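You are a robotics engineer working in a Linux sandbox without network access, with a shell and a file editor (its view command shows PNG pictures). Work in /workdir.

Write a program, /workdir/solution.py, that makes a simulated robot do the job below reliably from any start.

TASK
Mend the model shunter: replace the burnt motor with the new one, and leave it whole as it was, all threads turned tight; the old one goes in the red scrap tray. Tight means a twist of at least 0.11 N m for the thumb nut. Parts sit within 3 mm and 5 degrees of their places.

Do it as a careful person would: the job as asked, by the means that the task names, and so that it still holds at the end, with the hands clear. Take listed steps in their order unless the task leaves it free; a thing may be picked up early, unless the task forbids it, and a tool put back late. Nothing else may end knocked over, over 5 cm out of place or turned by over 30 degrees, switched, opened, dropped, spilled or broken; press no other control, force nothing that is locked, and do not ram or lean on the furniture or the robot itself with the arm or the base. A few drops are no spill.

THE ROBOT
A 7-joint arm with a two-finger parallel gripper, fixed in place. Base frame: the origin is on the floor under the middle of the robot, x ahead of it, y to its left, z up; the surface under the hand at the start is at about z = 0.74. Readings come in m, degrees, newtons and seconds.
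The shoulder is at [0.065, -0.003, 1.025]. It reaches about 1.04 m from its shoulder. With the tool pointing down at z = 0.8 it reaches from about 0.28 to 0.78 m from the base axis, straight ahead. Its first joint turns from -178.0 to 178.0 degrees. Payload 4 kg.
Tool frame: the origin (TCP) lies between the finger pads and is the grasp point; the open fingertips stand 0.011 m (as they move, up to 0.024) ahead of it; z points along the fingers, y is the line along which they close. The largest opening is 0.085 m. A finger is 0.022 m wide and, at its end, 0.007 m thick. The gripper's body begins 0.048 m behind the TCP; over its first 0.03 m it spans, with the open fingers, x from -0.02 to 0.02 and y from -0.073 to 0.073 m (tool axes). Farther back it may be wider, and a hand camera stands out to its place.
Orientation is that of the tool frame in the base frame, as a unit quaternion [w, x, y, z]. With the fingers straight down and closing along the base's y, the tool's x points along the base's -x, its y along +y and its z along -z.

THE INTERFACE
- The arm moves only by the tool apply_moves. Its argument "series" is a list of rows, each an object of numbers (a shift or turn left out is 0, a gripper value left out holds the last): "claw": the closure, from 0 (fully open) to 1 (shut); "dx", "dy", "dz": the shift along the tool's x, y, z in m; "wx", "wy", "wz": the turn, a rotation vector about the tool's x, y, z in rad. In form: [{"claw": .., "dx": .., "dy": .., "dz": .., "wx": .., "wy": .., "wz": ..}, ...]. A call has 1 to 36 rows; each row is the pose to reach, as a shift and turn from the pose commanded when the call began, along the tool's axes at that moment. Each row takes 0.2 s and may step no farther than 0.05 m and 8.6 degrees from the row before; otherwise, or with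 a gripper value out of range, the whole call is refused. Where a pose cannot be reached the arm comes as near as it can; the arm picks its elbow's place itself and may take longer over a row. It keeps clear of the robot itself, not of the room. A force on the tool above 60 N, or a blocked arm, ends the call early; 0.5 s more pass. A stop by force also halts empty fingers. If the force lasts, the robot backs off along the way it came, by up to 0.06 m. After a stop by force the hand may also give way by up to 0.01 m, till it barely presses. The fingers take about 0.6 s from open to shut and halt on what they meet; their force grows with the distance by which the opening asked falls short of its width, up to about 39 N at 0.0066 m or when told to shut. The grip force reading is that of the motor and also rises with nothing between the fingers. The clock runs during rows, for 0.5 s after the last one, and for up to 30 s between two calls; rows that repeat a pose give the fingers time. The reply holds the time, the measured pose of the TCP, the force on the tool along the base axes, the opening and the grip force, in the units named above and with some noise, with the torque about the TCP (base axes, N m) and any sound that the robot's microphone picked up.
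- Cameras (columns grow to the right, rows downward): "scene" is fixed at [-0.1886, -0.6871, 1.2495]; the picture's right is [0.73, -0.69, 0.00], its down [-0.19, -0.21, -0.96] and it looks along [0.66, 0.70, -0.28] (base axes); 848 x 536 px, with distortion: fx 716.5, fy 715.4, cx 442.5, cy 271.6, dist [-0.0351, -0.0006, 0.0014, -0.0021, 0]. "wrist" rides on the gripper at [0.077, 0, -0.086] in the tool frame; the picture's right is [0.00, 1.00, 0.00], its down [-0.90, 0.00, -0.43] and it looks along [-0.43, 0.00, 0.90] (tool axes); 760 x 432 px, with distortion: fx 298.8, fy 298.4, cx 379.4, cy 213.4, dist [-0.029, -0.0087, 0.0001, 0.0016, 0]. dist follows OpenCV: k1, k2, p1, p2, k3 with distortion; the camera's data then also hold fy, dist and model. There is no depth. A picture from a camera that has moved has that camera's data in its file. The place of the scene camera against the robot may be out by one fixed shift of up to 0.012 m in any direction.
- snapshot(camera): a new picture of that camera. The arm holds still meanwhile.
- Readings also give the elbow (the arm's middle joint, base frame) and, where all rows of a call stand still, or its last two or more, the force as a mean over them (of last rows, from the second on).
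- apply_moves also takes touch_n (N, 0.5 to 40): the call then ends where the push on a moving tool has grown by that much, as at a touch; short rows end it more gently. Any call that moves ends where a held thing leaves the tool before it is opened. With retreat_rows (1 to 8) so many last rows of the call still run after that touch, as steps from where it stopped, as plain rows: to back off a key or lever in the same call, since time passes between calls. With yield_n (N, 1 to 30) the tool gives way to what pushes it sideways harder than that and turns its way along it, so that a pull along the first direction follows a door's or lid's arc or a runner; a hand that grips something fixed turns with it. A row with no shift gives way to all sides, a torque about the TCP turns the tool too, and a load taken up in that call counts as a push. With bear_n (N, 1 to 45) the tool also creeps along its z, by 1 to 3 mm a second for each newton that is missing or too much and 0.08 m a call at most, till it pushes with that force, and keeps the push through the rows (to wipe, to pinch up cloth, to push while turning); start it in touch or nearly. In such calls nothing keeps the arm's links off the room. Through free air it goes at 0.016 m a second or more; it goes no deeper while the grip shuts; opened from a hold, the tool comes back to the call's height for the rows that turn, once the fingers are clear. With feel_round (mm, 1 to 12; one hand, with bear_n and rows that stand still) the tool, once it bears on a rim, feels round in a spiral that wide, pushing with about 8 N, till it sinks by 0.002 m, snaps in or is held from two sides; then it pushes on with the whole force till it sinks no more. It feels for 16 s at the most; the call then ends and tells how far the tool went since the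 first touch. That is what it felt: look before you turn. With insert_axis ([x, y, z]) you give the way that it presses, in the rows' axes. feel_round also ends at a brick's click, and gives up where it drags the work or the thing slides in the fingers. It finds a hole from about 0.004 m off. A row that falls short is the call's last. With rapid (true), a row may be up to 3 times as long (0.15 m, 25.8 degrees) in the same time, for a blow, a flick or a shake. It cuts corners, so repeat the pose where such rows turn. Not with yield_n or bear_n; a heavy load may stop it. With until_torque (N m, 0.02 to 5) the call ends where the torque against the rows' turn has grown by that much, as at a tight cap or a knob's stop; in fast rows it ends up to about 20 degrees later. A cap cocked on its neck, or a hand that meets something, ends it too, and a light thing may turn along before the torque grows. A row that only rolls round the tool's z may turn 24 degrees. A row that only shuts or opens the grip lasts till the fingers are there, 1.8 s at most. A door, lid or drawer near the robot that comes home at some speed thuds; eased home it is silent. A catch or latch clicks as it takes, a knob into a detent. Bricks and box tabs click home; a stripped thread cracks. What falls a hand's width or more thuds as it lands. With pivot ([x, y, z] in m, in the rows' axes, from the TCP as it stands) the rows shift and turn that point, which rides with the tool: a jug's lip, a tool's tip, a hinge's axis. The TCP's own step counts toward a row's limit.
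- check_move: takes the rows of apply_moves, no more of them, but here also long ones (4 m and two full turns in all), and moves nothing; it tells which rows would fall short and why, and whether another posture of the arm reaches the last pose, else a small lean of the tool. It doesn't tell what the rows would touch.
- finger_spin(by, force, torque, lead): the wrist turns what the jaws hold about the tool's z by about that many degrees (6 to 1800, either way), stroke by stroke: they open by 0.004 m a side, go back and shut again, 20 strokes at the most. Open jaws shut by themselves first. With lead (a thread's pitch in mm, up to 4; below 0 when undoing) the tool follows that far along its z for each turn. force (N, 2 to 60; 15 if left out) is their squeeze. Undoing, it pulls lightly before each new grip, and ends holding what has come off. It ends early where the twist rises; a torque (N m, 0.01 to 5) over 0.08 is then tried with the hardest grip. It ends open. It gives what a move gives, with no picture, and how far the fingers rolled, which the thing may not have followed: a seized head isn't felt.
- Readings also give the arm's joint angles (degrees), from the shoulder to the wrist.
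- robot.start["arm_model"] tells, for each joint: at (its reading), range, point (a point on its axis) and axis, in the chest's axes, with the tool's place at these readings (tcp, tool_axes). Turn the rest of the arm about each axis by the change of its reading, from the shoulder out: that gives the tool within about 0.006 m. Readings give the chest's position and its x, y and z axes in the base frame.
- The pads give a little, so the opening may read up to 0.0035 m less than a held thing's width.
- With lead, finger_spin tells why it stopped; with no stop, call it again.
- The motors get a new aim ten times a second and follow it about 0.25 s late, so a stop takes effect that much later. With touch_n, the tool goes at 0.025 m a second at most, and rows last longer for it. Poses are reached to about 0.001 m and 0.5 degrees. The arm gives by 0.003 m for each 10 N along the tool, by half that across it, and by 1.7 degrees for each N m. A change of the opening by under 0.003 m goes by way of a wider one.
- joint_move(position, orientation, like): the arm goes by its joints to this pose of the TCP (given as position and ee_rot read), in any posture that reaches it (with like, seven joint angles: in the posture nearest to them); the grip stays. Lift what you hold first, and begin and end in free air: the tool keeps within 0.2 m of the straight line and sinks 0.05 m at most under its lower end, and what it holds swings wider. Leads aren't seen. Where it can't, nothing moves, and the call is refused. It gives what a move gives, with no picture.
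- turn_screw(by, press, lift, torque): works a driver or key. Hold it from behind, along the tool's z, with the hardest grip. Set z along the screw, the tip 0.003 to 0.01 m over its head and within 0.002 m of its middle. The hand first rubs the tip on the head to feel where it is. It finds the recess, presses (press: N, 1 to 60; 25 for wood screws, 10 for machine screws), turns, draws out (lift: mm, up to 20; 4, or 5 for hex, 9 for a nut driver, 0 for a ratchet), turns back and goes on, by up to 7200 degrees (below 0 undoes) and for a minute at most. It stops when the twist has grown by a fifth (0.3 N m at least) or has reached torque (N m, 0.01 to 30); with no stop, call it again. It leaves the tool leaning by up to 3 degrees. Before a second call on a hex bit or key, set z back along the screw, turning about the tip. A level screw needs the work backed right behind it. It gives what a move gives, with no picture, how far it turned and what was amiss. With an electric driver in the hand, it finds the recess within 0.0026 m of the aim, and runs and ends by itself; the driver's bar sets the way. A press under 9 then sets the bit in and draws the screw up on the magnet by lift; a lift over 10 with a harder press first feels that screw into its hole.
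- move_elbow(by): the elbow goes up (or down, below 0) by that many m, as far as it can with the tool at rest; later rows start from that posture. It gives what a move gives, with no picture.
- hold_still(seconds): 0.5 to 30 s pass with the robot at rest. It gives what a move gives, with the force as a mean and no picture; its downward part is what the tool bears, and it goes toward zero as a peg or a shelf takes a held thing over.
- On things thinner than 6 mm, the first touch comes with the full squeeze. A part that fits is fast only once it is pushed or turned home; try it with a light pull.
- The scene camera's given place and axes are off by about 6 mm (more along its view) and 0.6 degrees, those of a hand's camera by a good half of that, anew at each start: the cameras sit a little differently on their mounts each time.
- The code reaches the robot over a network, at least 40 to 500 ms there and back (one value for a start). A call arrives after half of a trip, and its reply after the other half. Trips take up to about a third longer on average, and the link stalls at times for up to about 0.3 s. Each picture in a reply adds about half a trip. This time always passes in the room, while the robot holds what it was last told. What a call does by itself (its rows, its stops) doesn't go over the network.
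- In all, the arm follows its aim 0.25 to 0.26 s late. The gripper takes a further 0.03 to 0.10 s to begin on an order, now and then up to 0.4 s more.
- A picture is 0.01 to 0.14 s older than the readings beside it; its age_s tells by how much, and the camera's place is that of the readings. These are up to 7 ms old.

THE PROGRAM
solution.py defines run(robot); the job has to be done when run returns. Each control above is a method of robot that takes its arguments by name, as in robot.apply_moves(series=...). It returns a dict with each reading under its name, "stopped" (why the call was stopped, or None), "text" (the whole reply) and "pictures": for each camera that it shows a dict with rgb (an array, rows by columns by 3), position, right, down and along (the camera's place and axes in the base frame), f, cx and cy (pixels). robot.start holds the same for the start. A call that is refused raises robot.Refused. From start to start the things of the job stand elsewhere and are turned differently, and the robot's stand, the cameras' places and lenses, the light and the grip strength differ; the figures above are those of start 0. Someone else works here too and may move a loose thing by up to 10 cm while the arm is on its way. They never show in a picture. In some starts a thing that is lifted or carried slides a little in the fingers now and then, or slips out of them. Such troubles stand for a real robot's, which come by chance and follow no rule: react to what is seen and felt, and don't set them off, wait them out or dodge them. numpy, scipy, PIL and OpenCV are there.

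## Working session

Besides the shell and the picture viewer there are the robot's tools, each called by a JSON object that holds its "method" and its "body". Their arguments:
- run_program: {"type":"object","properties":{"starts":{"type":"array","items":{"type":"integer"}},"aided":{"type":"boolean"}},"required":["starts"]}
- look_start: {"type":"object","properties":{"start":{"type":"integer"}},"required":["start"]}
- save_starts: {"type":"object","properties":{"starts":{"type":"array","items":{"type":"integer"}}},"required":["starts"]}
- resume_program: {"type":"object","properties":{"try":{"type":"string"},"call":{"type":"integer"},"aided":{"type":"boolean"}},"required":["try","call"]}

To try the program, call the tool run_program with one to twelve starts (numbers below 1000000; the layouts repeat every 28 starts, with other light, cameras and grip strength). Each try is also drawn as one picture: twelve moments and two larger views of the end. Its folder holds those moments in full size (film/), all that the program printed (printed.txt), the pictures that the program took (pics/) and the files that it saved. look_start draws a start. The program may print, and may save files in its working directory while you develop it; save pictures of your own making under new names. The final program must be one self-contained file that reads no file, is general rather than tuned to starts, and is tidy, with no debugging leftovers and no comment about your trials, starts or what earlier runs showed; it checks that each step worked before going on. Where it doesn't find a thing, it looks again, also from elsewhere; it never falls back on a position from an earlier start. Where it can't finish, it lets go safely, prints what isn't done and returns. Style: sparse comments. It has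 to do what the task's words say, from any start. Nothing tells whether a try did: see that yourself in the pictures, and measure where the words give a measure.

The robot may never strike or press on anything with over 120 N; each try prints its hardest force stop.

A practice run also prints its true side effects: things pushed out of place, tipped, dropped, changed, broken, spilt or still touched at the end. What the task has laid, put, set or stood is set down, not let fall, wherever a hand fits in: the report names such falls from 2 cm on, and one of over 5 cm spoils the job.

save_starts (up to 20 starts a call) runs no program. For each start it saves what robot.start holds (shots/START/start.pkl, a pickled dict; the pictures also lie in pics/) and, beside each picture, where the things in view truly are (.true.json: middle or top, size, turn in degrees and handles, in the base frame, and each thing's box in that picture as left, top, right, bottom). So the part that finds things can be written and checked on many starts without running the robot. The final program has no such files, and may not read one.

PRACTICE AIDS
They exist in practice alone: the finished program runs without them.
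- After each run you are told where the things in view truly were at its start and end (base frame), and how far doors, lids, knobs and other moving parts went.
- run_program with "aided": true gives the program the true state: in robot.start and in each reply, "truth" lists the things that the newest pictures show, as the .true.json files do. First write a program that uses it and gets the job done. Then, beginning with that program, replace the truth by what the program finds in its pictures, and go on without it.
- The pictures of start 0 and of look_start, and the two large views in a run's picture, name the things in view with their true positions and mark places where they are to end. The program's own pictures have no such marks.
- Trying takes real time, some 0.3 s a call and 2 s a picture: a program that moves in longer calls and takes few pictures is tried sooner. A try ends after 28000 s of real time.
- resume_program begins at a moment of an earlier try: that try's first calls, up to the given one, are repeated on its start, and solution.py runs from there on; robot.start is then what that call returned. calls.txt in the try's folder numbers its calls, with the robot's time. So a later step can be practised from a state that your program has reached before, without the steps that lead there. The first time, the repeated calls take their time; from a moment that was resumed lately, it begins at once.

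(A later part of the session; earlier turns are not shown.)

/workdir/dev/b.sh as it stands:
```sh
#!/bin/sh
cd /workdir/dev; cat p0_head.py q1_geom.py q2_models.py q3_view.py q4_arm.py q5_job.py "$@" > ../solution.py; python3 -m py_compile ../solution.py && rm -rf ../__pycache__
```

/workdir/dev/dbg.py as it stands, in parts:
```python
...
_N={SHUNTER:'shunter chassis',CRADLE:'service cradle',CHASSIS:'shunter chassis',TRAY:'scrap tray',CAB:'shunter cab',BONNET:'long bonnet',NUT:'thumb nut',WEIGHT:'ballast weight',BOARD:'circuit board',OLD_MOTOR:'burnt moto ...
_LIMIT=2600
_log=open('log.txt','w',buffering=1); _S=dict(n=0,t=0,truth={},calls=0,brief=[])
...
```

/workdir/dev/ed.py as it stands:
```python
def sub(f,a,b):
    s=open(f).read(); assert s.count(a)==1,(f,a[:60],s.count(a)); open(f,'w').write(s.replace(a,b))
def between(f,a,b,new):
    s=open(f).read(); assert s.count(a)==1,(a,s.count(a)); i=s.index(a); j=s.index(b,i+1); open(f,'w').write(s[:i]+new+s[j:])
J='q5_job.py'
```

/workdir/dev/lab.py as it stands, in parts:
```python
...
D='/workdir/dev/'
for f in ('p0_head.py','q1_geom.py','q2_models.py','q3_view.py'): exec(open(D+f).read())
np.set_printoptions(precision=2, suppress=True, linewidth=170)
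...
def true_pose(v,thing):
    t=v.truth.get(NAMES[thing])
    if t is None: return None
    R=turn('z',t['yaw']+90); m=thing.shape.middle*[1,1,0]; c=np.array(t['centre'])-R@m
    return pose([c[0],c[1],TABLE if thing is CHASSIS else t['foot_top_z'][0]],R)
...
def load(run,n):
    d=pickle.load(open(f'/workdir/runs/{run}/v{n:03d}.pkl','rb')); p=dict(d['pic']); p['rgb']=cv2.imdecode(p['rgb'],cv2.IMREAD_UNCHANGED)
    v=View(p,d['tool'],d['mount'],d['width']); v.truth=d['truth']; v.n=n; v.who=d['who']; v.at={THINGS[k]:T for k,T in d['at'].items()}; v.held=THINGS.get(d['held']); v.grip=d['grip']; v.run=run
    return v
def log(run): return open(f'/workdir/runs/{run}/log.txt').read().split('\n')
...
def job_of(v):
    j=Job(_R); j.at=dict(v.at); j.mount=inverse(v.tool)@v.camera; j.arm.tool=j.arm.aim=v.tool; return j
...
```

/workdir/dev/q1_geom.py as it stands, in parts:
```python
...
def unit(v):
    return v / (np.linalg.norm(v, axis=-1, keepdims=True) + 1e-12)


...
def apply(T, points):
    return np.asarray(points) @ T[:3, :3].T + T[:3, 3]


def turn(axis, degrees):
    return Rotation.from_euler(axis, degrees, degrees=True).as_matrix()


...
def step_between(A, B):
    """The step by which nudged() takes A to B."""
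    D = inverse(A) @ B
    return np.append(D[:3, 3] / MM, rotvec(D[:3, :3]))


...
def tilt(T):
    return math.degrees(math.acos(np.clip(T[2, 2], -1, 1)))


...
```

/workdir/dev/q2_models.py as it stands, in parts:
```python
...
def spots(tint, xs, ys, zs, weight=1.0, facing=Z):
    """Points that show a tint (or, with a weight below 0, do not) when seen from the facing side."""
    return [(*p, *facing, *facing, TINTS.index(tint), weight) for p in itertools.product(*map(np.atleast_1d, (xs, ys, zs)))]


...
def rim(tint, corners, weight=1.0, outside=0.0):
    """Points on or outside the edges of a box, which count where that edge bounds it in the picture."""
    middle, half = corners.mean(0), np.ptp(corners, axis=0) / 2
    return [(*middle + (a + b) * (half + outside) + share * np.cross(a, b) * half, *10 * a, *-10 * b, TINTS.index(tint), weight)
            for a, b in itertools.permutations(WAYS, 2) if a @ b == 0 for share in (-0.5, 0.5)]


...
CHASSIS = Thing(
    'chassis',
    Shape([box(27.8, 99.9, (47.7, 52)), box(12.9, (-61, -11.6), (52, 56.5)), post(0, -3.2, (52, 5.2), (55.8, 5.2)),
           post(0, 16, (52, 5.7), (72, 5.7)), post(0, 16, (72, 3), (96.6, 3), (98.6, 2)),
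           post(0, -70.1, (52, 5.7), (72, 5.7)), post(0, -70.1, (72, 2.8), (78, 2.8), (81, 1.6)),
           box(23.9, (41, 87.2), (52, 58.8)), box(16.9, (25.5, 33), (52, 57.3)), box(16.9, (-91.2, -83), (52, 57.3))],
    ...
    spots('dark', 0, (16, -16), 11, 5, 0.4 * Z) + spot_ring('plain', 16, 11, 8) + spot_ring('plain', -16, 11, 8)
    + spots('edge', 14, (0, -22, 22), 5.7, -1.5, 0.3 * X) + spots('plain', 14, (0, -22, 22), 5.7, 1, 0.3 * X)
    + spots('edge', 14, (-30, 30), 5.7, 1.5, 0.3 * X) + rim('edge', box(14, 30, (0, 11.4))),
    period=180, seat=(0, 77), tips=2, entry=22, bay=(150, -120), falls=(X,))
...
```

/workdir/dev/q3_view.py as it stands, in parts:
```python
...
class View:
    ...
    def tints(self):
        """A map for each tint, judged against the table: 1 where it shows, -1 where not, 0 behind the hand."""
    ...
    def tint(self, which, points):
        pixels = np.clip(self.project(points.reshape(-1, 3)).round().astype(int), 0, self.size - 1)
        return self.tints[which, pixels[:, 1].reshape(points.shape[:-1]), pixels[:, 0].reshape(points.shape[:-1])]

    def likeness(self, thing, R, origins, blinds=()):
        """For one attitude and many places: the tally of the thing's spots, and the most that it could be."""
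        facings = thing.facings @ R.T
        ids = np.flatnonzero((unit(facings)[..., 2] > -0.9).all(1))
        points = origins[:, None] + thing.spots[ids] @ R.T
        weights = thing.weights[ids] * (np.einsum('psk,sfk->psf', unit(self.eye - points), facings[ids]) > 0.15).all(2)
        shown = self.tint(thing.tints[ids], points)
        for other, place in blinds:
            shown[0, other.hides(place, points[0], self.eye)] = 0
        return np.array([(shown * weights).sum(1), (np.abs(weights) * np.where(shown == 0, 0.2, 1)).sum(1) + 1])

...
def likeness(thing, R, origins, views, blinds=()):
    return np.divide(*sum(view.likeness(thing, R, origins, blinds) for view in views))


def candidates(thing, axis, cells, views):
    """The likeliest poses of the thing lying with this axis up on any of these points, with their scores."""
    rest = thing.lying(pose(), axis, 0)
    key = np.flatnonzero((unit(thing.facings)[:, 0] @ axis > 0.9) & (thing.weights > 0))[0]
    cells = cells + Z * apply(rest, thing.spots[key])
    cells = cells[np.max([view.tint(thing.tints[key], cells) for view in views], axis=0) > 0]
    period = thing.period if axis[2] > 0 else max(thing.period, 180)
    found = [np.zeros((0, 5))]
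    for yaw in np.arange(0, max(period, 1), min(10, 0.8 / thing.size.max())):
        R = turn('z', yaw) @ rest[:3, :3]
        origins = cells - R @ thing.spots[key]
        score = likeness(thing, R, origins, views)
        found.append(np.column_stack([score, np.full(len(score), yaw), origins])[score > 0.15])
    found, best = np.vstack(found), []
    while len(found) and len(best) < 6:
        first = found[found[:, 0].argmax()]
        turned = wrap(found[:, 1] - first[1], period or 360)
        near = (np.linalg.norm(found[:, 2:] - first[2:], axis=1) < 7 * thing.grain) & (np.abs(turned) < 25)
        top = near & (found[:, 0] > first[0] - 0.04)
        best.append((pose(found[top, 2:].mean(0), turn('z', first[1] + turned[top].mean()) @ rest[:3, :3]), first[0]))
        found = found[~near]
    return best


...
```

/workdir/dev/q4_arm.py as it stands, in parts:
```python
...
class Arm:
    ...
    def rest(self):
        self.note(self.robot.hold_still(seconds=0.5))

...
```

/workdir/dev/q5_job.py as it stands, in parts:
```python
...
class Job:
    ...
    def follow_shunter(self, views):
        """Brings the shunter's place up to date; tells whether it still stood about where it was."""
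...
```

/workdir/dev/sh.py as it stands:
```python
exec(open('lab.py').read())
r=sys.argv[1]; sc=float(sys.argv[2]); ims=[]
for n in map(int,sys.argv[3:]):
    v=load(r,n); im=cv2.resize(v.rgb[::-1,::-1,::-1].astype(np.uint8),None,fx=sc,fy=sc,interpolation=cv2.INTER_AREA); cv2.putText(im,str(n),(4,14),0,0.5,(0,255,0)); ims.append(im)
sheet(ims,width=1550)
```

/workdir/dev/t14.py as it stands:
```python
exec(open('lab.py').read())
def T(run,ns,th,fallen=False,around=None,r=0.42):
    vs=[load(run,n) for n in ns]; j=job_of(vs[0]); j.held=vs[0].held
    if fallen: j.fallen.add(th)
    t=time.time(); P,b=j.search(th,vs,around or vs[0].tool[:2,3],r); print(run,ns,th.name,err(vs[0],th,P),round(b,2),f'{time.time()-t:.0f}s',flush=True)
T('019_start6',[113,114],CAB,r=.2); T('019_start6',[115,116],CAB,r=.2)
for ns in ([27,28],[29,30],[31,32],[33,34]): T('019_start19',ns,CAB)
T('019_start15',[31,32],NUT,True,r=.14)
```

View /workdir/v/a.png

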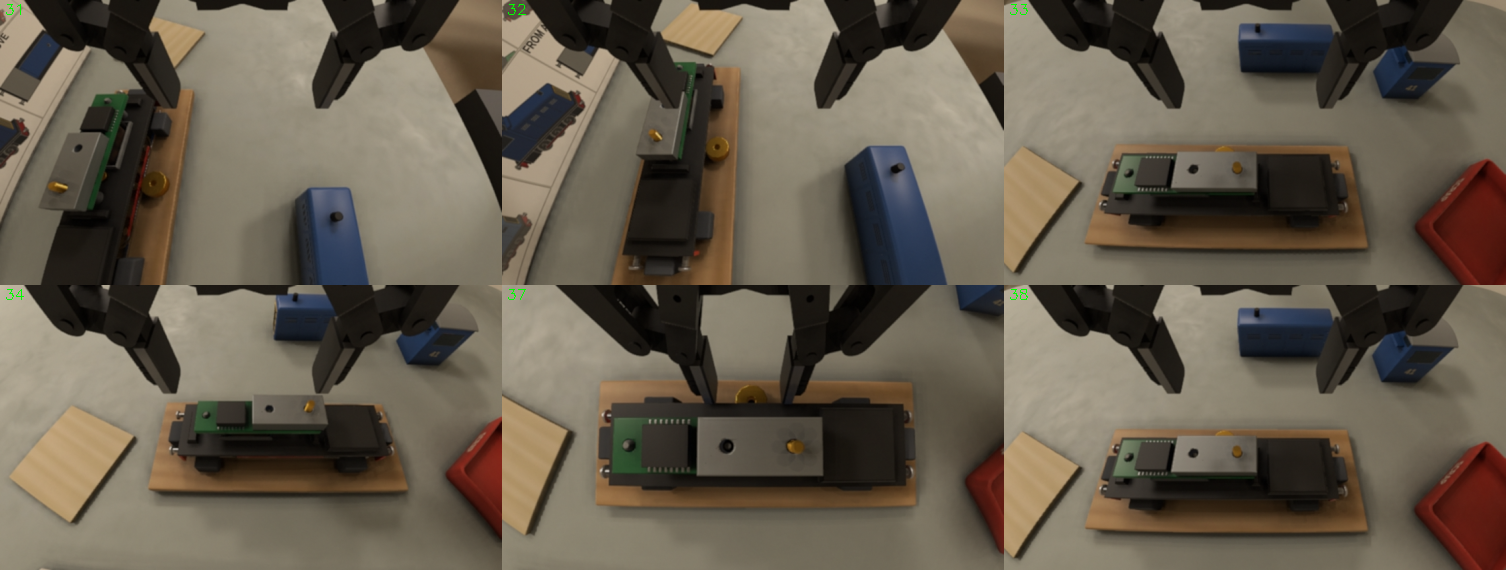

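```bash
cd /workdir/dev; python3 - <<'E'
exec(open('ed.py').read())
V='q3_view.py'
between(V,"        points = origins[:, None] + thing.spots[ids] @ R.T\n","        shown = self.tint(thing.tints[ids], points)",'''        points = origins[:, None] + thing.spots[ids] @ R.T
        to_eye = unit(self.eye - points).transpose(1, 0, 2)
        weights = thing.weights[ids] * ((to_eye @ facings[ids].transpose(0, 2, 1)).min(2) > 0.15).T
''')
between(V,"    key = np.flatnonzero(","    found, best = np.vstack(found), []",'''    keys = np.flatnonzero((unit(thing.facings)[:, 0] @ axis > 0.9) & (thing.weights > 0))[:10]
    cells = cells + Z * apply(rest, thing.spots[keys[0]])
    cells = cells[np.max([view.tint(thing.tints[keys[0]], cells) for view in views], axis=0) > 0]
    period = thing.period if axis[2] > 0 else max(thing.period, 180)
    found = [np.zeros((0, 5))]
    for yaw in np.arange(0, max(period, 1), min(10, 0.8 / thing.size.max())):
        R = turn('z', yaw) @ rest[:3, :3]
        origins = cells - R @ thing.spots[keys[0]]
        shown = np.max([view.tint(thing.tints[keys], origins[:, None] + thing.spots[keys] @ R.T) for view in views], axis=0)
        origins = origins[shown @ thing.weights[keys] > 0.3 * thing.weights[keys].sum()]
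        score = likeness(thing, R, origins, views)
        found.append(np.column_stack([score, np.full(len(score), yaw), origins])[score > 0.15])
''')
sub('q2_models.py',"""    + spots('edge', 14, (0, -22, 22), 5.7, -1.5, 0.3 * X) + spots('plain', 14, (0, -22, 22), 5.7, 1, 0.3 * X)
    + spots('edge', 14, (-30, 30), 5.7, 1.5, 0.3 * X) + rim(""","""    + spots('edge', 14, (-30, 30), 5.7, 1.5, 0.3 * X) + spots('edge', 14, (0, -22, 22), 5.7, -1.5, 0.3 * X)
    + spots('plain', 14, (0, -22, 22), 5.7, 1, 0.3 * X) + rim(""")
E
cat t9.py; python3 t14.py
```

```text
exec(open('lab.py').read())
_b=belief
def belief(th,T,vs,bl):
    r=_b(th,T,vs,bl)
    if r>-0.02: print('     ',round(r,2),np.array(match(th,T,vs,bl)),err(vs[0],th,T))
    return r
for run,ns,th in (('013_start19',(42,43),WEIGHT),('013_start26',(46,47),BOARD),('013_start3',(77,78),BOARD),('017_start25',(76,77),WEIGHT)):
    vs=[load(run,n) for n in ns]; j=job_of(vs[0]); j.fallen.add(th); t=time.time()
    T=j.search(th,vs,j.at[th][:3,3],0.14); print(run,vs[0].who,th.name,err(vs[0],th,T),round(time.time()-t,1))
for run in sorted(glob.glob('/workdir/runs/01[2]_*')):
    run=os.path.basename(run)
    vs=[load(run,n) for n in (1,2)]; j=job_of(vs[0]); j.at={}; t=time.time()
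    T=j.search(SHUNTER,vs,(0.55,0),0.42); print(run,err(vs[0],SHUNTER,T),round(time.time()-t,1))
019_start6 [113, 114] cab up [0, 0, 1] tilt 0 h -177 err [-0.3, 7.6, 0.5] truetilt 0 trueyaw 3.0 0.09 9s
019_start6 [115, 116] cab up [0, 0, 1] tilt 0 h 3 err [-0.4, -0.1, 0.5] truetilt 0 trueyaw 3.0 0.27 5s
019_start19 [27, 28] cab up [1, 0, 0] tilt 90 h 115 err [-1.2, 0.5, 0.2] truetilt 89 trueyaw -56.0 0.4 35s
019_start19 [29, 30] cab NONE 0 56s
019_start19 [31, 32] cab NONE 0 13s
019_start19 [33, 34] cab NONE 0 37s
019_start15 [31, 32] thumb nut up [0, 0, 1] tilt 0 h 0 err [-0.7, 0.8, 0.5] truetilt 0 trueyaw 9.0 0.36 2s
```

```bash
cd /workdir/dev; sed -i 's/_LIMIT=2600/_LIMIT=2400/' dbg.py; ./b.sh dbg.py
```

```text
(no output)
```

{"method": "run_program", "body": {"starts": [15,19,6,12], "aided": true}}

```text
start 15: the program ran to its end; ended at 2188 s after 1106 calls; force stops 0; side effects: none; picture: runs/020_start15/film.png
truly, at the start (base frame, m): new motor middle [0.75, -0.359, 0.75], turned -149.0 degrees; long bonnet middle [0.655, 0.001, 0.824], turned -90.0 degrees; shunter cab middle [0.655, 0.091, 0.829], turned -90.0 degrees; red scrap tray top [0.695, 0.309, 0.744], turned -56.0 degrees; shunter chassis middle [0.655, 0.03, 0.798], turned -90.0 degrees; service cradle middle [0.655, 0.03, 0.762], turned -90.0 degrees; spares board middle [0.673, -0.217, 0.743], turned -114.0 degrees
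truly, at the end (base frame, m): long bonnet middle [0.655, 0.002, 0.824], turned -89.0 degrees; shunter cab middle [0.655, 0.091, 0.829], turned -90.0 degrees; burnt motor middle [0.687, 0.306, 0.754], turned -154.0 degrees; shunter chassis middle [0.655, 0.03, 0.798], turned -90.0 degrees; service cradle middle [0.655, 0.03, 0.762], turned -90.0 degrees; spares board middle [0.673, -0.217, 0.743], turned -114.0 degrees; shunter leaflet middle [0.896, -0.002, 0.873], turned -93.0 degrees
The shunter is mended.
164 heard pop
553 HUNTED scrap tray [694.8, 309.1, 740.0] h34.6 t0.0 ERR [-0.2, 0.1, 0.0] 0.6 truetilt 0
573 HUNTED scrap tray [696.6, 310.6, 740.0] h34.6 t0.0 ERR [1.6, 1.6, 0.0] 0.6 truetilt 0
676 TROUBLE in reach_for the new motor has moved
939 heard thud
939 TROUBLE in install the arm was stopped: stopped in row 14: the held thing left the tool; the commanded pose is now the measured one
1015 TROUBLE in check_hold the thumb nut has shifted in the fingers
1309 TIGHTEN True -0.03 [0.0, 0.0, -0.06]
1369 TROUBLE in insert something is in the way of the bonnet
1445 TROUBLE in insert something is in the way of the bonnet
1511 TROUBLE in install the arm was stopped: stopped in row 18: the held thing left the tool; the commanded pose is now the measured one
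1772 TROUBLE in inspect the bonnet is not seen clearly
1923 TROUBLE in inspect the bonnet is not seen clearly
2170 heard snap
time 2187.4 real 1710 looks 193

start 19: the program ran to its end; ended at 1242 s after 706 calls; force stops 0; side effects: none; picture: runs/020_start19/film.png
truly, at the start (base frame, m): new motor middle [0.705, -0.312, 0.753], turned 123.0 degrees; long bonnet middle [0.705, 0.001, 0.824], turned -90.0 degrees; shunter cab middle [0.705, 0.091, 0.829], turned -90.0 degrees; red scrap tray top [0.755, 0.346, 0.744], turned -98.0 degrees
truly, at the end (base frame, m): long bonnet middle [0.705, 0.001, 0.824], turned -90.0 degrees; shunter cab middle [0.706, 0.091, 0.829], turned -90.0 degrees; burnt motor middle [0.746, 0.344, 0.754], turned -153.0 degrees; red scrap tray top [0.755, 0.346, 0.744], turned -98.0 degrees; shunter chassis middle [0.705, 0.03, 0.798], turned -90.0 degrees; service cradle middle [0.705, 0.03, 0.762], turned -90.0 degrees
The shunter is mended.
162 heard pop
549 HUNTED scrap tray [754.6, 348.6, 740.0] h-7.9 t0.0 ERR [-0.4, 2.6, 0.0] 0.1 truetilt 0
580 HUNTED scrap tray [757.7, 345.6, 740.0] h-8.1 t0.0 ERR [2.7, -0.4, 0.0] -0.1 truetilt 0
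1029 TIGHTEN True -0.25 [-0.03, 0.01, -0.05]
1090 TROUBLE in insert something is in the way of the bonnet
1222 heard snap
time 1242.2 real 1039 looks 115

start 6: the program ran to its end; ended at 1699 s after 778 calls; force stops 0; side effects: none; picture: runs/020_start6/film.png
truly, at the start (base frame, m): new motor middle [0.734, -0.251, 0.753], turned 87.0 degrees; long bonnet middle [0.705, 0.051, 0.824], turned -90.0 degrees; shunter cab middle [0.705, 0.141, 0.829], turned -90.0 degrees; red scrap tray top [0.707, 0.321, 0.744], turned -100.0 degrees
truly, at the end (base frame, m): new motor middle [0.706, 0.052, 0.802], turned -90.0 degrees; circuit board middle [0.706, 0.054, 0.818], turned -90.0 degrees; ballast weight middle [0.653, 0.026, 0.759], turned -89.0 degrees; long bonnet middle [0.5, 0.139, 0.772], turned -89.0 degrees; thumb nut middle [0.57, 0.02, 0.746], turned -86.0 degrees; shunter cab middle [0.54, 0.306, 0.777], turned -90.0 degrees; burnt motor middle [0.699, 0.32, 0.754], turned -153.0 degrees; red scrap tray top [0.707, 0.321, 0.744], turned -100.0 degrees; shunter chassis middle [0.706, 0.079, 0.798], turned -90.0 degrees; service cradle middle [0.705, 0.08, 0.762], turned -90.0 degrees; spares board middle [0.743, -0.181, 0.743], turned -99.0 degrees; shunter leaflet middle [0.951, 0.029, 0.873], turned -91.0 degrees; scrap tray middle [0.707, 0.321, 0.752], turned -100.0 degrees
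Stopped: the ballast weight did not get to the seat (the ballast weight has moved). Not done: ballast weight to the seat, thumb nut to the seat, bonnet to the seat, cab to the seat
148 heard pop
527 HUNTED scrap tray [706.7, 322.9, 740.0] h-9.3 t0.0 ERR [-0.3, 1.9, -0.0] 0.7 truetilt 0
547 HUNTED scrap tray [709.2, 320.3, 740.0] h-9.9 t0.0 ERR [2.2, -0.7, 0.0] 0.1 truetilt 0
763 heard thud
763 TROUBLE in install the arm was stopped: stopped in row 18: the held thing left the tool; the commanded pose is now the measured one
868 TROUBLE in reach_for the ballast weight has moved
944 TROUBLE in reach_for the ballast weight has moved
1016 TROUBLE in reach_for the ballast weight has moved
1080 TROUBLE in reach_for the ballast weight has moved
1155 TROUBLE in reach_for the ballast weight has moved
1223 TROUBLE in reach_for the ballast weight has moved
1286 TROUBLE in reach_for the ballast weight has moved
1359 TROUBLE in reach_for the ballast weight has moved
1427 TROUBLE in reach_for the ballast weight has moved
time 1698.9 real 1499 looks 145

start 12: the program ran to its end; ended at 1405 s after 702 calls; force stops 0; side effects: none; picture: runs/020_start12/film.png
truly, at the start (base frame, m): new motor middle [0.561, -0.023, 0.75], turned -62.0 degrees; long bonnet middle [0.655, 0.001, 0.824], turned -90.0 degrees; shunter cab middle [0.655, 0.091, 0.829], turned -90.0 degrees; red scrap tray top [0.646, 0.324, 0.744], turned -55.0 degrees; spares board middle [0.683, -0.29, 0.743], turned -86.0 degrees; shunter chassis middle [0.655, 0.03, 0.798], turned -90.0 degrees; service cradle middle [0.655, 0.03, 0.762], turned -90.0 degrees
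truly, at the end (base frame, m): long bonnet middle [0.656, 0.002, 0.824], turned -90.0 degrees; shunter cab middle [0.655, 0.091, 0.829], turned -90.0 degrees; burnt motor middle [0.641, 0.321, 0.754], turned -151.0 degrees; shunter chassis middle [0.655, 0.03, 0.798], turned -90.0 degrees; service cradle middle [0.655, 0.03, 0.762], turned -90.0 degrees; shunter leaflet middle [0.898, 0.013, 0.873], turned -84.0 degrees; spares board middle [0.683, -0.29, 0.743], turned -86.0 degrees; scrap tray middle [0.646, 0.324, 0.752], turned -55.0 degrees
The shunter is mended.
166 heard pop
636 HUNTED scrap tray [648.1, 325.0, 740.0] h-144.5 t0.0 ERR [2.1, 1.0, 0.0] 0.5 truetilt 0
662 HUNTED scrap tray [647.6, 325.8, 740.0] h-144.4 t0.0 ERR [1.6, 1.8, 0.0] 0.6 truetilt 0
891 TROUBLE in reach_for the ballast weight has moved
1208 TIGHTEN True -0.06 [0.01, 0.0, -0.04]
1382 heard snap
time 1405.0 real 1083 looks 107
```

```bash
cd /workdir/runs; f(){ awk -v a=$2 -v b=$3 '$1>=a && $1<=b' $1/log.txt | grep -vE "$4" | sed -E 's/T \[[^]]*\]//; s/\| chassis.*//' | cut -c1-185; }; f 020_start6 755 870 "match belief<(refine|check|inspect)|>> (choose|find|inspect|hunt)|rest<look|go<travel|LOOK.*(shunter|hunt)" | tail -22; echo; f 020_start19 1080 1091 "match|>> (choose|find|inspect|hunt)|rest<look|LOOK"; f 020_start15 1360 1370 "match|>> (choose|find|inspect|hunt)|rest<look|LOOK";  cd ../dev; python3 sh.py 020_start6 0.66 $(awk '$1>=775 && $1<=945 && $3=="LOOK" && ($5~/e<inspect<|reach/){print $4}' ../runs/020_start6/log.txt | tail -7 | head -6)
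```

```text
 764.1 #467 grip<recover<bring [693.1, 67.9, 878.1] h90.4 t0.2 F [0.2, 0.1, 0.51]  w0.0 g24.1 j3=-16 j7=77 
 765.9 #468 feel<back_off<recover [693.7, 67.3, 908.1] h90.4 t0.4 F [-0.9, 0.5, 0.1]  w0.0 g23.7 j3=-16 j7=78 
 766.8 #469 glide<go<back_off [693.5, 67.2, 907.6] h90.4 t0.2 F [-0.7, 0.3, -0.4]  w0.0 g24.2 j3=-16 j7=78 
 773.2 #476 GRASP ballast weight up [0. 0. 1.] cost 0.0 w 28.0 [ 0.    0.   25.87]
 777.0 #479 LOOK 81 look_twice<inspect<bring
 779.9 #482 LOOK 82 look_twice<inspect<bring
 779.9 #482 GRASP ballast weight up [0. 0. 1.] cost 0.6 w 60.2 [ 0.    0.   20.97]
 814.4 #485 LOOK 83 look_twice<inspect<bring
 819.0 #488 straighten<travel<look_twice [638.5, 72.6, 959.6] h142.2 t0.1 F [-0.2, 0.7, 0.5]  w84.9 g0.1 j3=-2 j7=134 
 822.2 #491 LOOK 84 look_twice<inspect<bring
 822.2 #491 SEEN astray ballast weight [653.1, 25.5, 753.6] h1.5 t0.0 ERR [0.1, -0.5, -0.4] 0.5 truetilt 0 
 822.2 #491 GRASP ballast weight up [0. 0. 1.] cost 0.6 w 60.2 [ 0.    0.   20.97]
 822.2 #491 >> take ballast weight
 822.2 #491 >> reach_for ballast weight
 860.4 #493 grip<reach_for<take [653.4, 25.4, 877.1] h1.6 t0.4 F [-0.02, 0.04, 0.12]  w77.9 g0.1 j3=33 j7=16 
 863.2 #494 feel<reach_for<take [652.7, 25.8, 824.0] h1.6 t0.3 F [-0.3, -0.9, 0.3]  w77.9 g0.1 j3=31 j7=17 
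 866.4 #495 feel<reach_for<take [652.8, 25.5, 775.0] h1.6 t0.3 F [0.2, -0.2, 0.1]  w77.9 g0.0 j3=29 j7=18 
 867.5 #497 LOOK 85 reach_for<take<bring
 867.5 #497    match belief<reach_for<take [85] ballast weight [654.9, 25.4, 753.6] h0.5 t0.0 ERR [1.9, -0.6, -0.4] -0.5 truetilt 0 [0.64 0.17]
 867.5 #497 ** TROUBLE in reach_for the ballast weight has moved
 867.5 #497 >> recover
 868.9 #498 grip<recover<bring [653.0, 25.2, 775.6] h1.6 t0.3 F [-0.13, 0.17, -0.1]  w85.0 g0.0 j3=30 j7=18 

1084.0 #622 glide<travel<install [704.9, 0.6, 893.3] h89.9 t0.2 F [-0.6, -0.6, -0.5]  w40.1 g20.7 j3=16 j7=96 
1084.0 #622 >> check_hold
1085.1 #624 HOLD [ 0.74  0.07 42.38] [-0. -0.  0.] bonnet [705.0, 1.4, 851.2] h-0.1 t0.2 ERR [-0.0, 0.6, 0.2] -0.1 truetilt 1
1085.1 #624 >> insert
1089.5 #625 feel<insert<install [707.9, 1.9, 859.8] h91.0 t0.2 F [-0.2, -0.4, 0.9]  w40.1 g21.2 j3=17 j7=98 stopped in row 11: the force on the tool changed by as much as was ask
1089.5 #625 ** TROUBLE in insert something is in the way of the bonnet
1089.5 #625 >> recover
1089.5 #625 >> park
1363.9 #749 glide<travel<install [655.3, 1.8, 894.1] h90.5 t0.2 F [-0.3, 0.0, -0.8]  w39.8 g39.5 j3=12 j7=96 
1363.9 #749 >> check_hold
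1365.1 #751 HOLD [ 0.73 -0.11 42.58] [-0.    0.24  0.  ] bonnet [655.3, 2.3, 851.8] h0.5 t0.1 ERR [0.3, 0.5, -0.2] -0.5 truetilt 0
1365.1 #751 >> insert
1369.3 #752 feel<insert<install [657.4, 0.9, 859.9] h91.5 t0.3 F [0.3, -0.3, 0.8]  w39.8 g39.3 j3=11 j7=97 stopped in row 11: the force on the tool changed by as much as was ask
1369.3 #752 ** TROUBLE in insert something is in the way of the bonnet
1369.3 #752 >> recover
1369.3 #752 >> park
```

View /workdir/v/a.png

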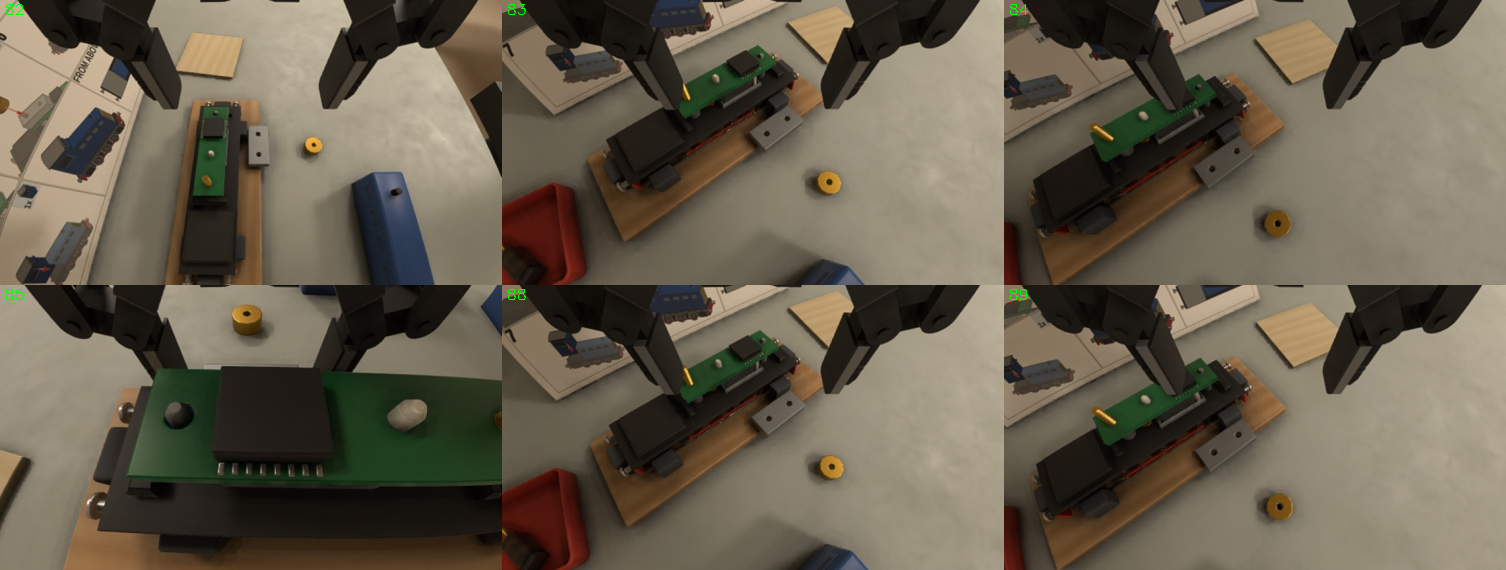

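```bash
cd /workdir/dev; cat > t16.py <<'E'
exec(open('lab.py').read())
import collections
res=collections.defaultdict(list)
for r in sorted(glob.glob('/workdir/runs/01[89]*')+glob.glob('/workdir/runs/02*')):
    r=os.path.basename(r)
    for n in [int(l.split()[3]) for l in log(r) if ' LOOK ' in l and 'check_hold<install' in l]:
        v=load(r,n); j=job_of(v); j.held=v.held; tp=true_pose(v,CHASSIS)
        if tp is None or tilt(j.at[CHASSIS])>0.3: continue
        e0=step_between(tp,j.at[CHASSIS])[[0,1,5]]; ok=j.follow_shunter([v]); e=step_between(tp,j.at[CHASSIS])[[0,1,5]]
        res[v.held.name].append([*e0,*e])
        if np.abs(e).max()>1.2 or not ok: print(r,n,v.held.name,ok,e0,e)
for k,a in res.items(): print(k,len(a),'mean',np.mean(a,0),'sd',np.std(a,0))
E
python3 t16.py; awk '$1>=1500 && $1<=2130' ../runs/020_start15/log.txt | grep -E "SEEN|TROUBLE|HUNTED|HOLD|>> (take|park|install)" | sed -E 's/\| chassis.*//' | cut -c1-170;  awk '$1>=935 && $1<=1130' ../runs/020_start15/log.txt | grep -E "SEEN|TROUBLE|HUNTED|HOLD|>> (take|park|install)|belief<check_hold" | sed -E 's/\| chassis.*//' | cut -c1-190 | head -30
```

```text
019_start12 105 bonnet True [ 3.31 -3.31  0.94] [ 5.   -0.65  4.92]
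019_start12 110 bonnet True [22.28 -1.51  0.31] [19.97 -1.71  0.36]
019_start12 125 bonnet True [ 3.77 -3.27  0.92] [ 4.81 -1.06  5.25]
019_start12 144 bonnet False [ 3.71 -3.37  0.75] [ 3.71 -3.37  0.75]
019_start12 160 bonnet False [ 3.67 -3.55  1.02] [ 3.67 -3.55  1.02]
019_start12 175 bonnet True [ 3.58 -3.89  0.96] [ 5.59 -1.82  5.54]
019_start12 194 bonnet False [ 3.42 -2.95  0.95] [ 3.42 -2.95  0.95]
019_start2 98 bonnet True [0.26 0.07 0.6 ] [0.47 0.2  1.41]
020_start15 120 bonnet True [0.39 0.68 0.71] [1.75 0.7  1.89]
020_start15 127 bonnet True [0.26 0.67 0.5 ] [2.5  1.02 2.74]
020_start15 184 bonnet True [0.11 0.54 0.53] [1.06 0.71 1.32]
020_start19 99 bonnet True [ 0.26  0.41 -0.17] [1.88 0.71 1.73]
new motor 11 mean [-0.15 -0.19  0.32 -0.19 -0.07  0.24] sd [0.39 0.32 0.24 0.36 0.28 0.23]
circuit board 12 mean [-0.1  -0.15  0.3  -0.1  -0.02  0.37] sd [0.27 0.33 0.25 0.3  0.27 0.24]
ballast weight 10 mean [ 0.07 -0.13  0.34  0.16 -0.05  0.4 ] sd [0.29 0.34 0.22 0.31 0.22 0.25]
thumb nut 10 mean [-0.   -0.01  0.44  0.19  0.17  0.41] sd [0.33 0.21 0.26 0.28 0.26 0.23]
bonnet 26 mean [ 1.69 -0.72  0.45  2.09 -0.48  1.24] sd [4.4  1.53 0.42 4.02 1.24 1.6 ]
cab 8 mean [-0.08  0.04  0.22  0.44  0.26  0.32] sd [0.32 0.43 0.4  0.26 0.45 0.39]
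1505.2 #822 HOLD [-0.17  0.19 42.92] [-0.  0.  0.] bonnet [450.2, 99.9, 791.2] h3.2 t0.0 ERR [0.2, -0.9, 0.2] 0.2 truetilt 0
1505.2 #822 >> install
1510.7 #823 ** TROUBLE in install the arm was stopped: stopped in row 18: the held thing left the tool; the commanded pose is now the measured one
1581.3 #857 SEEN astray bonnet [515.8, 77.9, 759.9] h-96.1 t90.0 ERR [31.8, 5.1, 19.9] -105.1 truetilt 90 
1581.3 #857 >> take bonnet
1624.0 #871 HOLD [-49.82 -32.78  39.88] [  27.41 -111.16  112.16] bonnet [519.6, 62.3, 810.9] h-5.0 t89.6 ERR [34.6, 5.5, 19.9] -11.0 truetilt 90
1624.0 #871 >> park
1771.6 #923 ** TROUBLE in inspect the bonnet is not seen clearly
1923.0 #975 ** TROUBLE in inspect the bonnet is not seen clearly
1967.9 #996 SEEN astray bonnet [557.4, -267.4, 804.9] h-29.2 t90.0 ERR [16.3, 27.5, 64.9] -179.2 truetilt 90 
1967.9 #996 >> take bonnet
2002.9 #1009 HOLD [-25.27   0.06  83.4 ] [  92.98   -0.   -154.13] bonnet [549.3, -281.4, 854.2] h-29.9 t89.9 ERR [16.1, 28.6, 64.2] -118.9 truetilt 90
2002.9 #1009 >> park
2047.5 #1032 SEEN table bonnet [560.1, -354.7, 740.0] h-124.7 t0.0 ERR [0.3, -0.8, -0.0] 0.3 truetilt 0 
2047.5 #1032 >> take bonnet
2071.8 #1047 HOLD [-0.01  0.23 42.52] [-0.    0.15  0.  ] bonnet [560.0, -354.5, 791.3] h-124.8 t0.3 ERR [0.1, -0.6, 0.3] 0.2 truetilt 0
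2071.8 #1047 >> install
2081.5 #1050 HOLD [-0.05  0.08 42.38] [-0.    0.15  0.  ] bonnet [654.5, 2.0, 850.6] h0.6 t0.4 ERR [0.5, 0.2, 0.6] -0.4 truetilt 0
2119.5 #1072 SEEN seat bonnet [655.6, 1.4, 792.0] h1.2 t0.0 ERR [-0.4, 0.6, -0.0] 0.2 truetilt 0 
 935.0 #530    match belief<check_hold<take [92] thumb nut [519.7, -21.0, 779.5] h0.8 t0.2 ERR [0.7, -0.0, -0.5] -0.0 truetilt 0 [0.74 0.91]
 935.0 #530    match belief<check_hold<take [92] thumb nut [519.8, -21.5, 777.9] h0.8 t2.7 ERR [0.8, -0.5, -2.1] 0.0 truetilt 0 [0.85 0.91]
 935.0 #530    match belief<check_hold<take [92] thumb nut [519.7, -21.5, 778.3] h0.8 t0.2 ERR [0.7, -0.5, -1.7] -0.0 truetilt 0 [0.75 0.91]
 935.0 #530    match belief<check_hold<take [92] thumb nut [519.8, -22.0, 777.3] h0.8 t2.5 ERR [0.8, -1.0, -2.7] -0.0 truetilt 0 [0.86 0.91]
 935.0 #530    match belief<check_hold<take [92] thumb nut [519.7, -20.6, 768.2] h0.8 t0.2 ERR [0.7, 0.4, -11.8] -0.0 truetilt 0 [0.37 0.6 ]
 935.0 #530    match belief<check_hold<take [92] thumb nut [519.2, -21.7, 772.1] h0.7 t10.4 ERR [0.2, -0.7, -7.9] -0.0 truetilt 0 [0.36 0.74]
 935.0 #530 HOLD [-0.11  0.09 26.13] [0. 0. 0.] thumb nut [519.7, -21.0, 779.5] h0.8 t0.2 ERR [0.7, -0.0, -0.5] -0.0 truetilt 0
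 935.0 #530 >> install
 939.0 #531 ** TROUBLE in install the arm was stopped: stopped in row 14: the held thing left the tool; the commanded pose is now the measured one
 988.4 #562 SEEN astray thumb nut [598.8, 14.1, 752.8] h177.7 t90.0 ERR [5.8, 0.1, 17.8] 0.0 truetilt 90 
 988.4 #562 >> take thumb nut
1015.3 #575    match belief<check_hold<take [102] thumb nut [584.0, 13.3, 815.2] h90.0 t90.0 ERR [6.0, -0.7, 17.2] 0.0 truetilt 90 [0.64 0.14]
1015.3 #575    match belief<check_hold<take [102] thumb nut [584.1, 13.2, 815.4] h34.3 t89.8 ERR [6.1, -0.8, 17.4] -0.0 truetilt 90 [0.65 0.14]
1015.3 #575    match belief<check_hold<take [102] thumb nut [583.9, 13.3, 814.5] h90.0 t90.0 ERR [5.9, -0.7, 16.5] 0.0 truetilt 90 [0.64 0.14]
1015.3 #575    match belief<check_hold<take [102] thumb nut [583.8, 13.1, 814.1] h150.0 t90.2 ERR [5.8, -0.9, 16.1] 0.0 truetilt 90 [0.66 0.14]
1015.3 #575    match belief<check_hold<take [102] thumb nut [583.7, 13.3, 813.7] h90.0 t90.0 ERR [5.7, -0.7, 15.7] 0.0 truetilt 90 [0.64 0.14]
1015.3 #575    match belief<check_hold<take [102] thumb nut [583.4, 13.1, 812.3] h171.5 t90.9 ERR [5.4, -0.9, 14.3] -0.0 truetilt 90 [0.65 0.19]
1015.3 #575 ** TROUBLE in check_hold the thumb nut has shifted in the fingers
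1015.3 #575 >> park
1053.3 #600 SEEN astray thumb nut [522.1, -16.1, 752.8] h-140.1 t90.0 ERR [4.1, 3.9, 17.8] -0.0 truetilt 90 
1053.3 #600 >> take thumb nut
1091.8 #613    match belief<check_hold<take [108] thumb nut [507.6, -27.9, 787.8] h-49.9 t90.0 ERR [4.6, 4.1, 17.8] 0.0 truetilt 90 [0.68 0.86]
1091.8 #613    match belief<check_hold<take [108] thumb nut [507.6, -27.8, 787.7] h31.4 t89.2 ERR [4.6, 4.2, 17.7] -0.0 truetilt 90 [0.68 0.86]
1091.8 #613    match belief<check_hold<take [108] thumb nut [507.7, -27.8, 787.8] h-49.9 t90.0 ERR [4.7, 4.2, 17.8] 0.0 truetilt 90 [0.68 0.86]
1091.8 #613    match belief<check_hold<take [108] thumb nut [507.8, -27.6, 787.5] h32.4 t89.0 ERR [4.8, 4.4, 17.5] 0.0 truetilt 90 [0.69 0.86]
1091.8 #613    match belief<check_hold<take [108] thumb nut [507.6, -28.0, 778.5] h-49.9 t90.0 ERR [4.6, 4.0, 8.5] 0.0 truetilt 90 [0.33 0.09]
1091.8 #613    match belief<check_hold<take [108] thumb nut [507.2, -28.3, 778.8] h-115.1 t90.2 ERR [4.2, 3.7, 8.8] 0.0 truetilt 90 [0.34 0.11]
1091.8 #613 HOLD [-12.61   0.14  23.29] [-48.12 -48.12  80.36] thumb nut [507.6, -27.9, 787.8] h-49.9 t90.0 ERR [4.6, 4.1, 17.8] 0.0 truetilt 90
1091.8 #613 >> park
```

```bash
cd /workdir/dev; awk '$1>=1624 && $1<=1970' ../runs/020_start15/log.txt | grep -E "LOOK|GRASP" | awk '{ if($3=="LOOK") printf "L%s ",$4; else {$1="";$2=""; print}}' | cut -c1-130 | head -12; awk '$1>=1624 && $1<=1700' ../runs/020_start15/log.txt | grep -E "match belief<refine<(search|inspect)" | sed -E 's/.*(search|inspect) /\1/; s/ERR.*truetilt//' | awk '{k=$0} !s[substr(k,1,22)$(NF-1)]++' | cut -c1-120 | head -24;  python3 sh.py 020_start15 0.66 102 $(awk '$1>=1624 && $1<=1970 && $3=="LOOK" && ($5~/e<inspect<|reach/){print $4}' ../runs/020_start15/log.txt | head -5)
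```

```text
L145   GRASP bonnet up [-0. -1. -0.] cost 0.6 w 39.8 [ 0. -57.57 31.9 ]
L146 L147   GRASP bonnet up [-0. -1. -0.] cost 0.6 w 63.8 [ 0. -52.98 31.9 ]
L148 L149   GRASP bonnet up [-0. -1. -0.] cost 0.6 w 39.8 [ 0. -57.57 31.9 ]
L150 L151   GRASP bonnet up [-0. -1. -0.] cost 0.6 w 63.8 [ 0. -52.98 31.9 ]
L152 L153   GRASP bonnet up [-0. -1. -0.] cost 0.6 w 39.8 [ 0. -57.57 31.9 ]
L154 L155   GRASP bonnet up [-0. -1. -0.] cost 0.6 w 63.8 [ 0. -52.98 31.9 ]
L156 L157 L158 L159   GRASP bonnet up [-0. -1. -0.] cost 0.6 w 39.8 [ 0. -57.57 31.9 ]
L160 L161   GRASP bonnet up [-0. -1. -0.] cost 0.6 w 63.8 [ 0. -52.98 31.9 ]
L162 L163   GRASP bonnet up [-0. -1. -0.] cost 0.6 w 39.8 [ 0. -57.57 31.9 ]
L164 L165   GRASP bonnet up [-0. -1. -0.] cost 0.6 w 63.8 [ 0. -52.98 31.9 ]
L166 L167   GRASP bonnet up [-0. -1. -0.] cost 0.6 w 39.8 [ 0. -57.57 31.9 ]
L168 L169   GRASP bonnet up [-0. -1. -0.] cost 0.6 w 63.8 [ 0. -52.98 31.9 ]
inspect[146, 147] bonnet [557.1, -267.8, 805.2] h149.8 t90.2  90 [0.71 0.86]
inspect[146, 147] bonnet [556.7, -268.1, 805.3] h149.9 t90.0  90 [0.7  0.84]
inspect[146, 147] bonnet [557.5, -267.0, 804.7] h-30.0 t89.1  90 [0.71 0.8 ]
inspect[146, 147] bonnet [557.7, -266.2, 804.9] h-29.8 t90.0  90 [0.64 0.84]
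search[146, 147] bonnet [530.5, -313.7, 806.0] h-30.0 t91.2  90 [0.87 0.88]
search[146, 147] bonnet [530.8, -312.8, 805.3] h-30.0 t90.0  90 [0.77 0.9 ]
search[146, 147] bonnet [567.6, -299.9, 798.1] h60.0 t90.1  90 [0.37 0.76]
search[146, 147] bonnet [557.8, -266.5, 804.4] h150.1 t88.3  90 [0.69 0.85]
search[146, 147] bonnet [556.7, -268.0, 805.3] h149.9 t90.0  90 [0.7  0.84]
search[146, 147] bonnet [516.7, -275.6, 799.0] h61.8 t93.4  90 [0.3  0.63]
search[146, 147] bonnet [517.7, -275.6, 800.6] h-119.8 t94.2  90 [0.38 0.8 ]
search[146, 147] bonnet [515.9, -276.0, 805.3] h-119.7 t90.0  90 [0.32 0.61]
search[146, 147] bonnet [568.1, -298.8, 787.6] h-117.5 t86.6  90 [0.39 0.56]
search[146, 147] bonnet [530.4, -313.9, 805.6] h150.0 t91.0  90 [0.8  0.83]
search[146, 147] bonnet [530.8, -313.2, 804.9] h150.2 t90.0  90 [0.72 0.88]
search[146, 147] bonnet [551.7, -264.3, 805.3] h158.5 t90.0  90 [0.33 0.75]
search[146, 147] bonnet [557.7, -266.2, 804.9] h-29.8 t90.0  90 [0.64 0.84]
search[146, 147] bonnet [526.6, -313.0, 807.0] h-50.1 t93.0  90 [0.28 0.71]
inspect[148, 149] bonnet [530.9, -314.3, 806.2] h-30.1 t90.1  90 [0.58 0.94]
inspect[148, 149] bonnet [530.3, -314.5, 805.3] h-30.3 t90.0  90 [0.55 0.94]
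inspect[148, 149] bonnet [531.3, -314.6, 806.3] h149.8 t90.0  90 [0.77 0.83]
inspect[148, 149] bonnet [530.4, -314.4, 804.9] h149.6 t90.0  90 [0.67 0.84]
search[148, 149] bonnet [557.6, -267.7, 805.5] h149.6 t90.3  90 [0.67 0.94]
search[148, 149] bonnet [557.6, -267.8, 805.3] h149.7 t90.0  90 [0.64 0.94]
```

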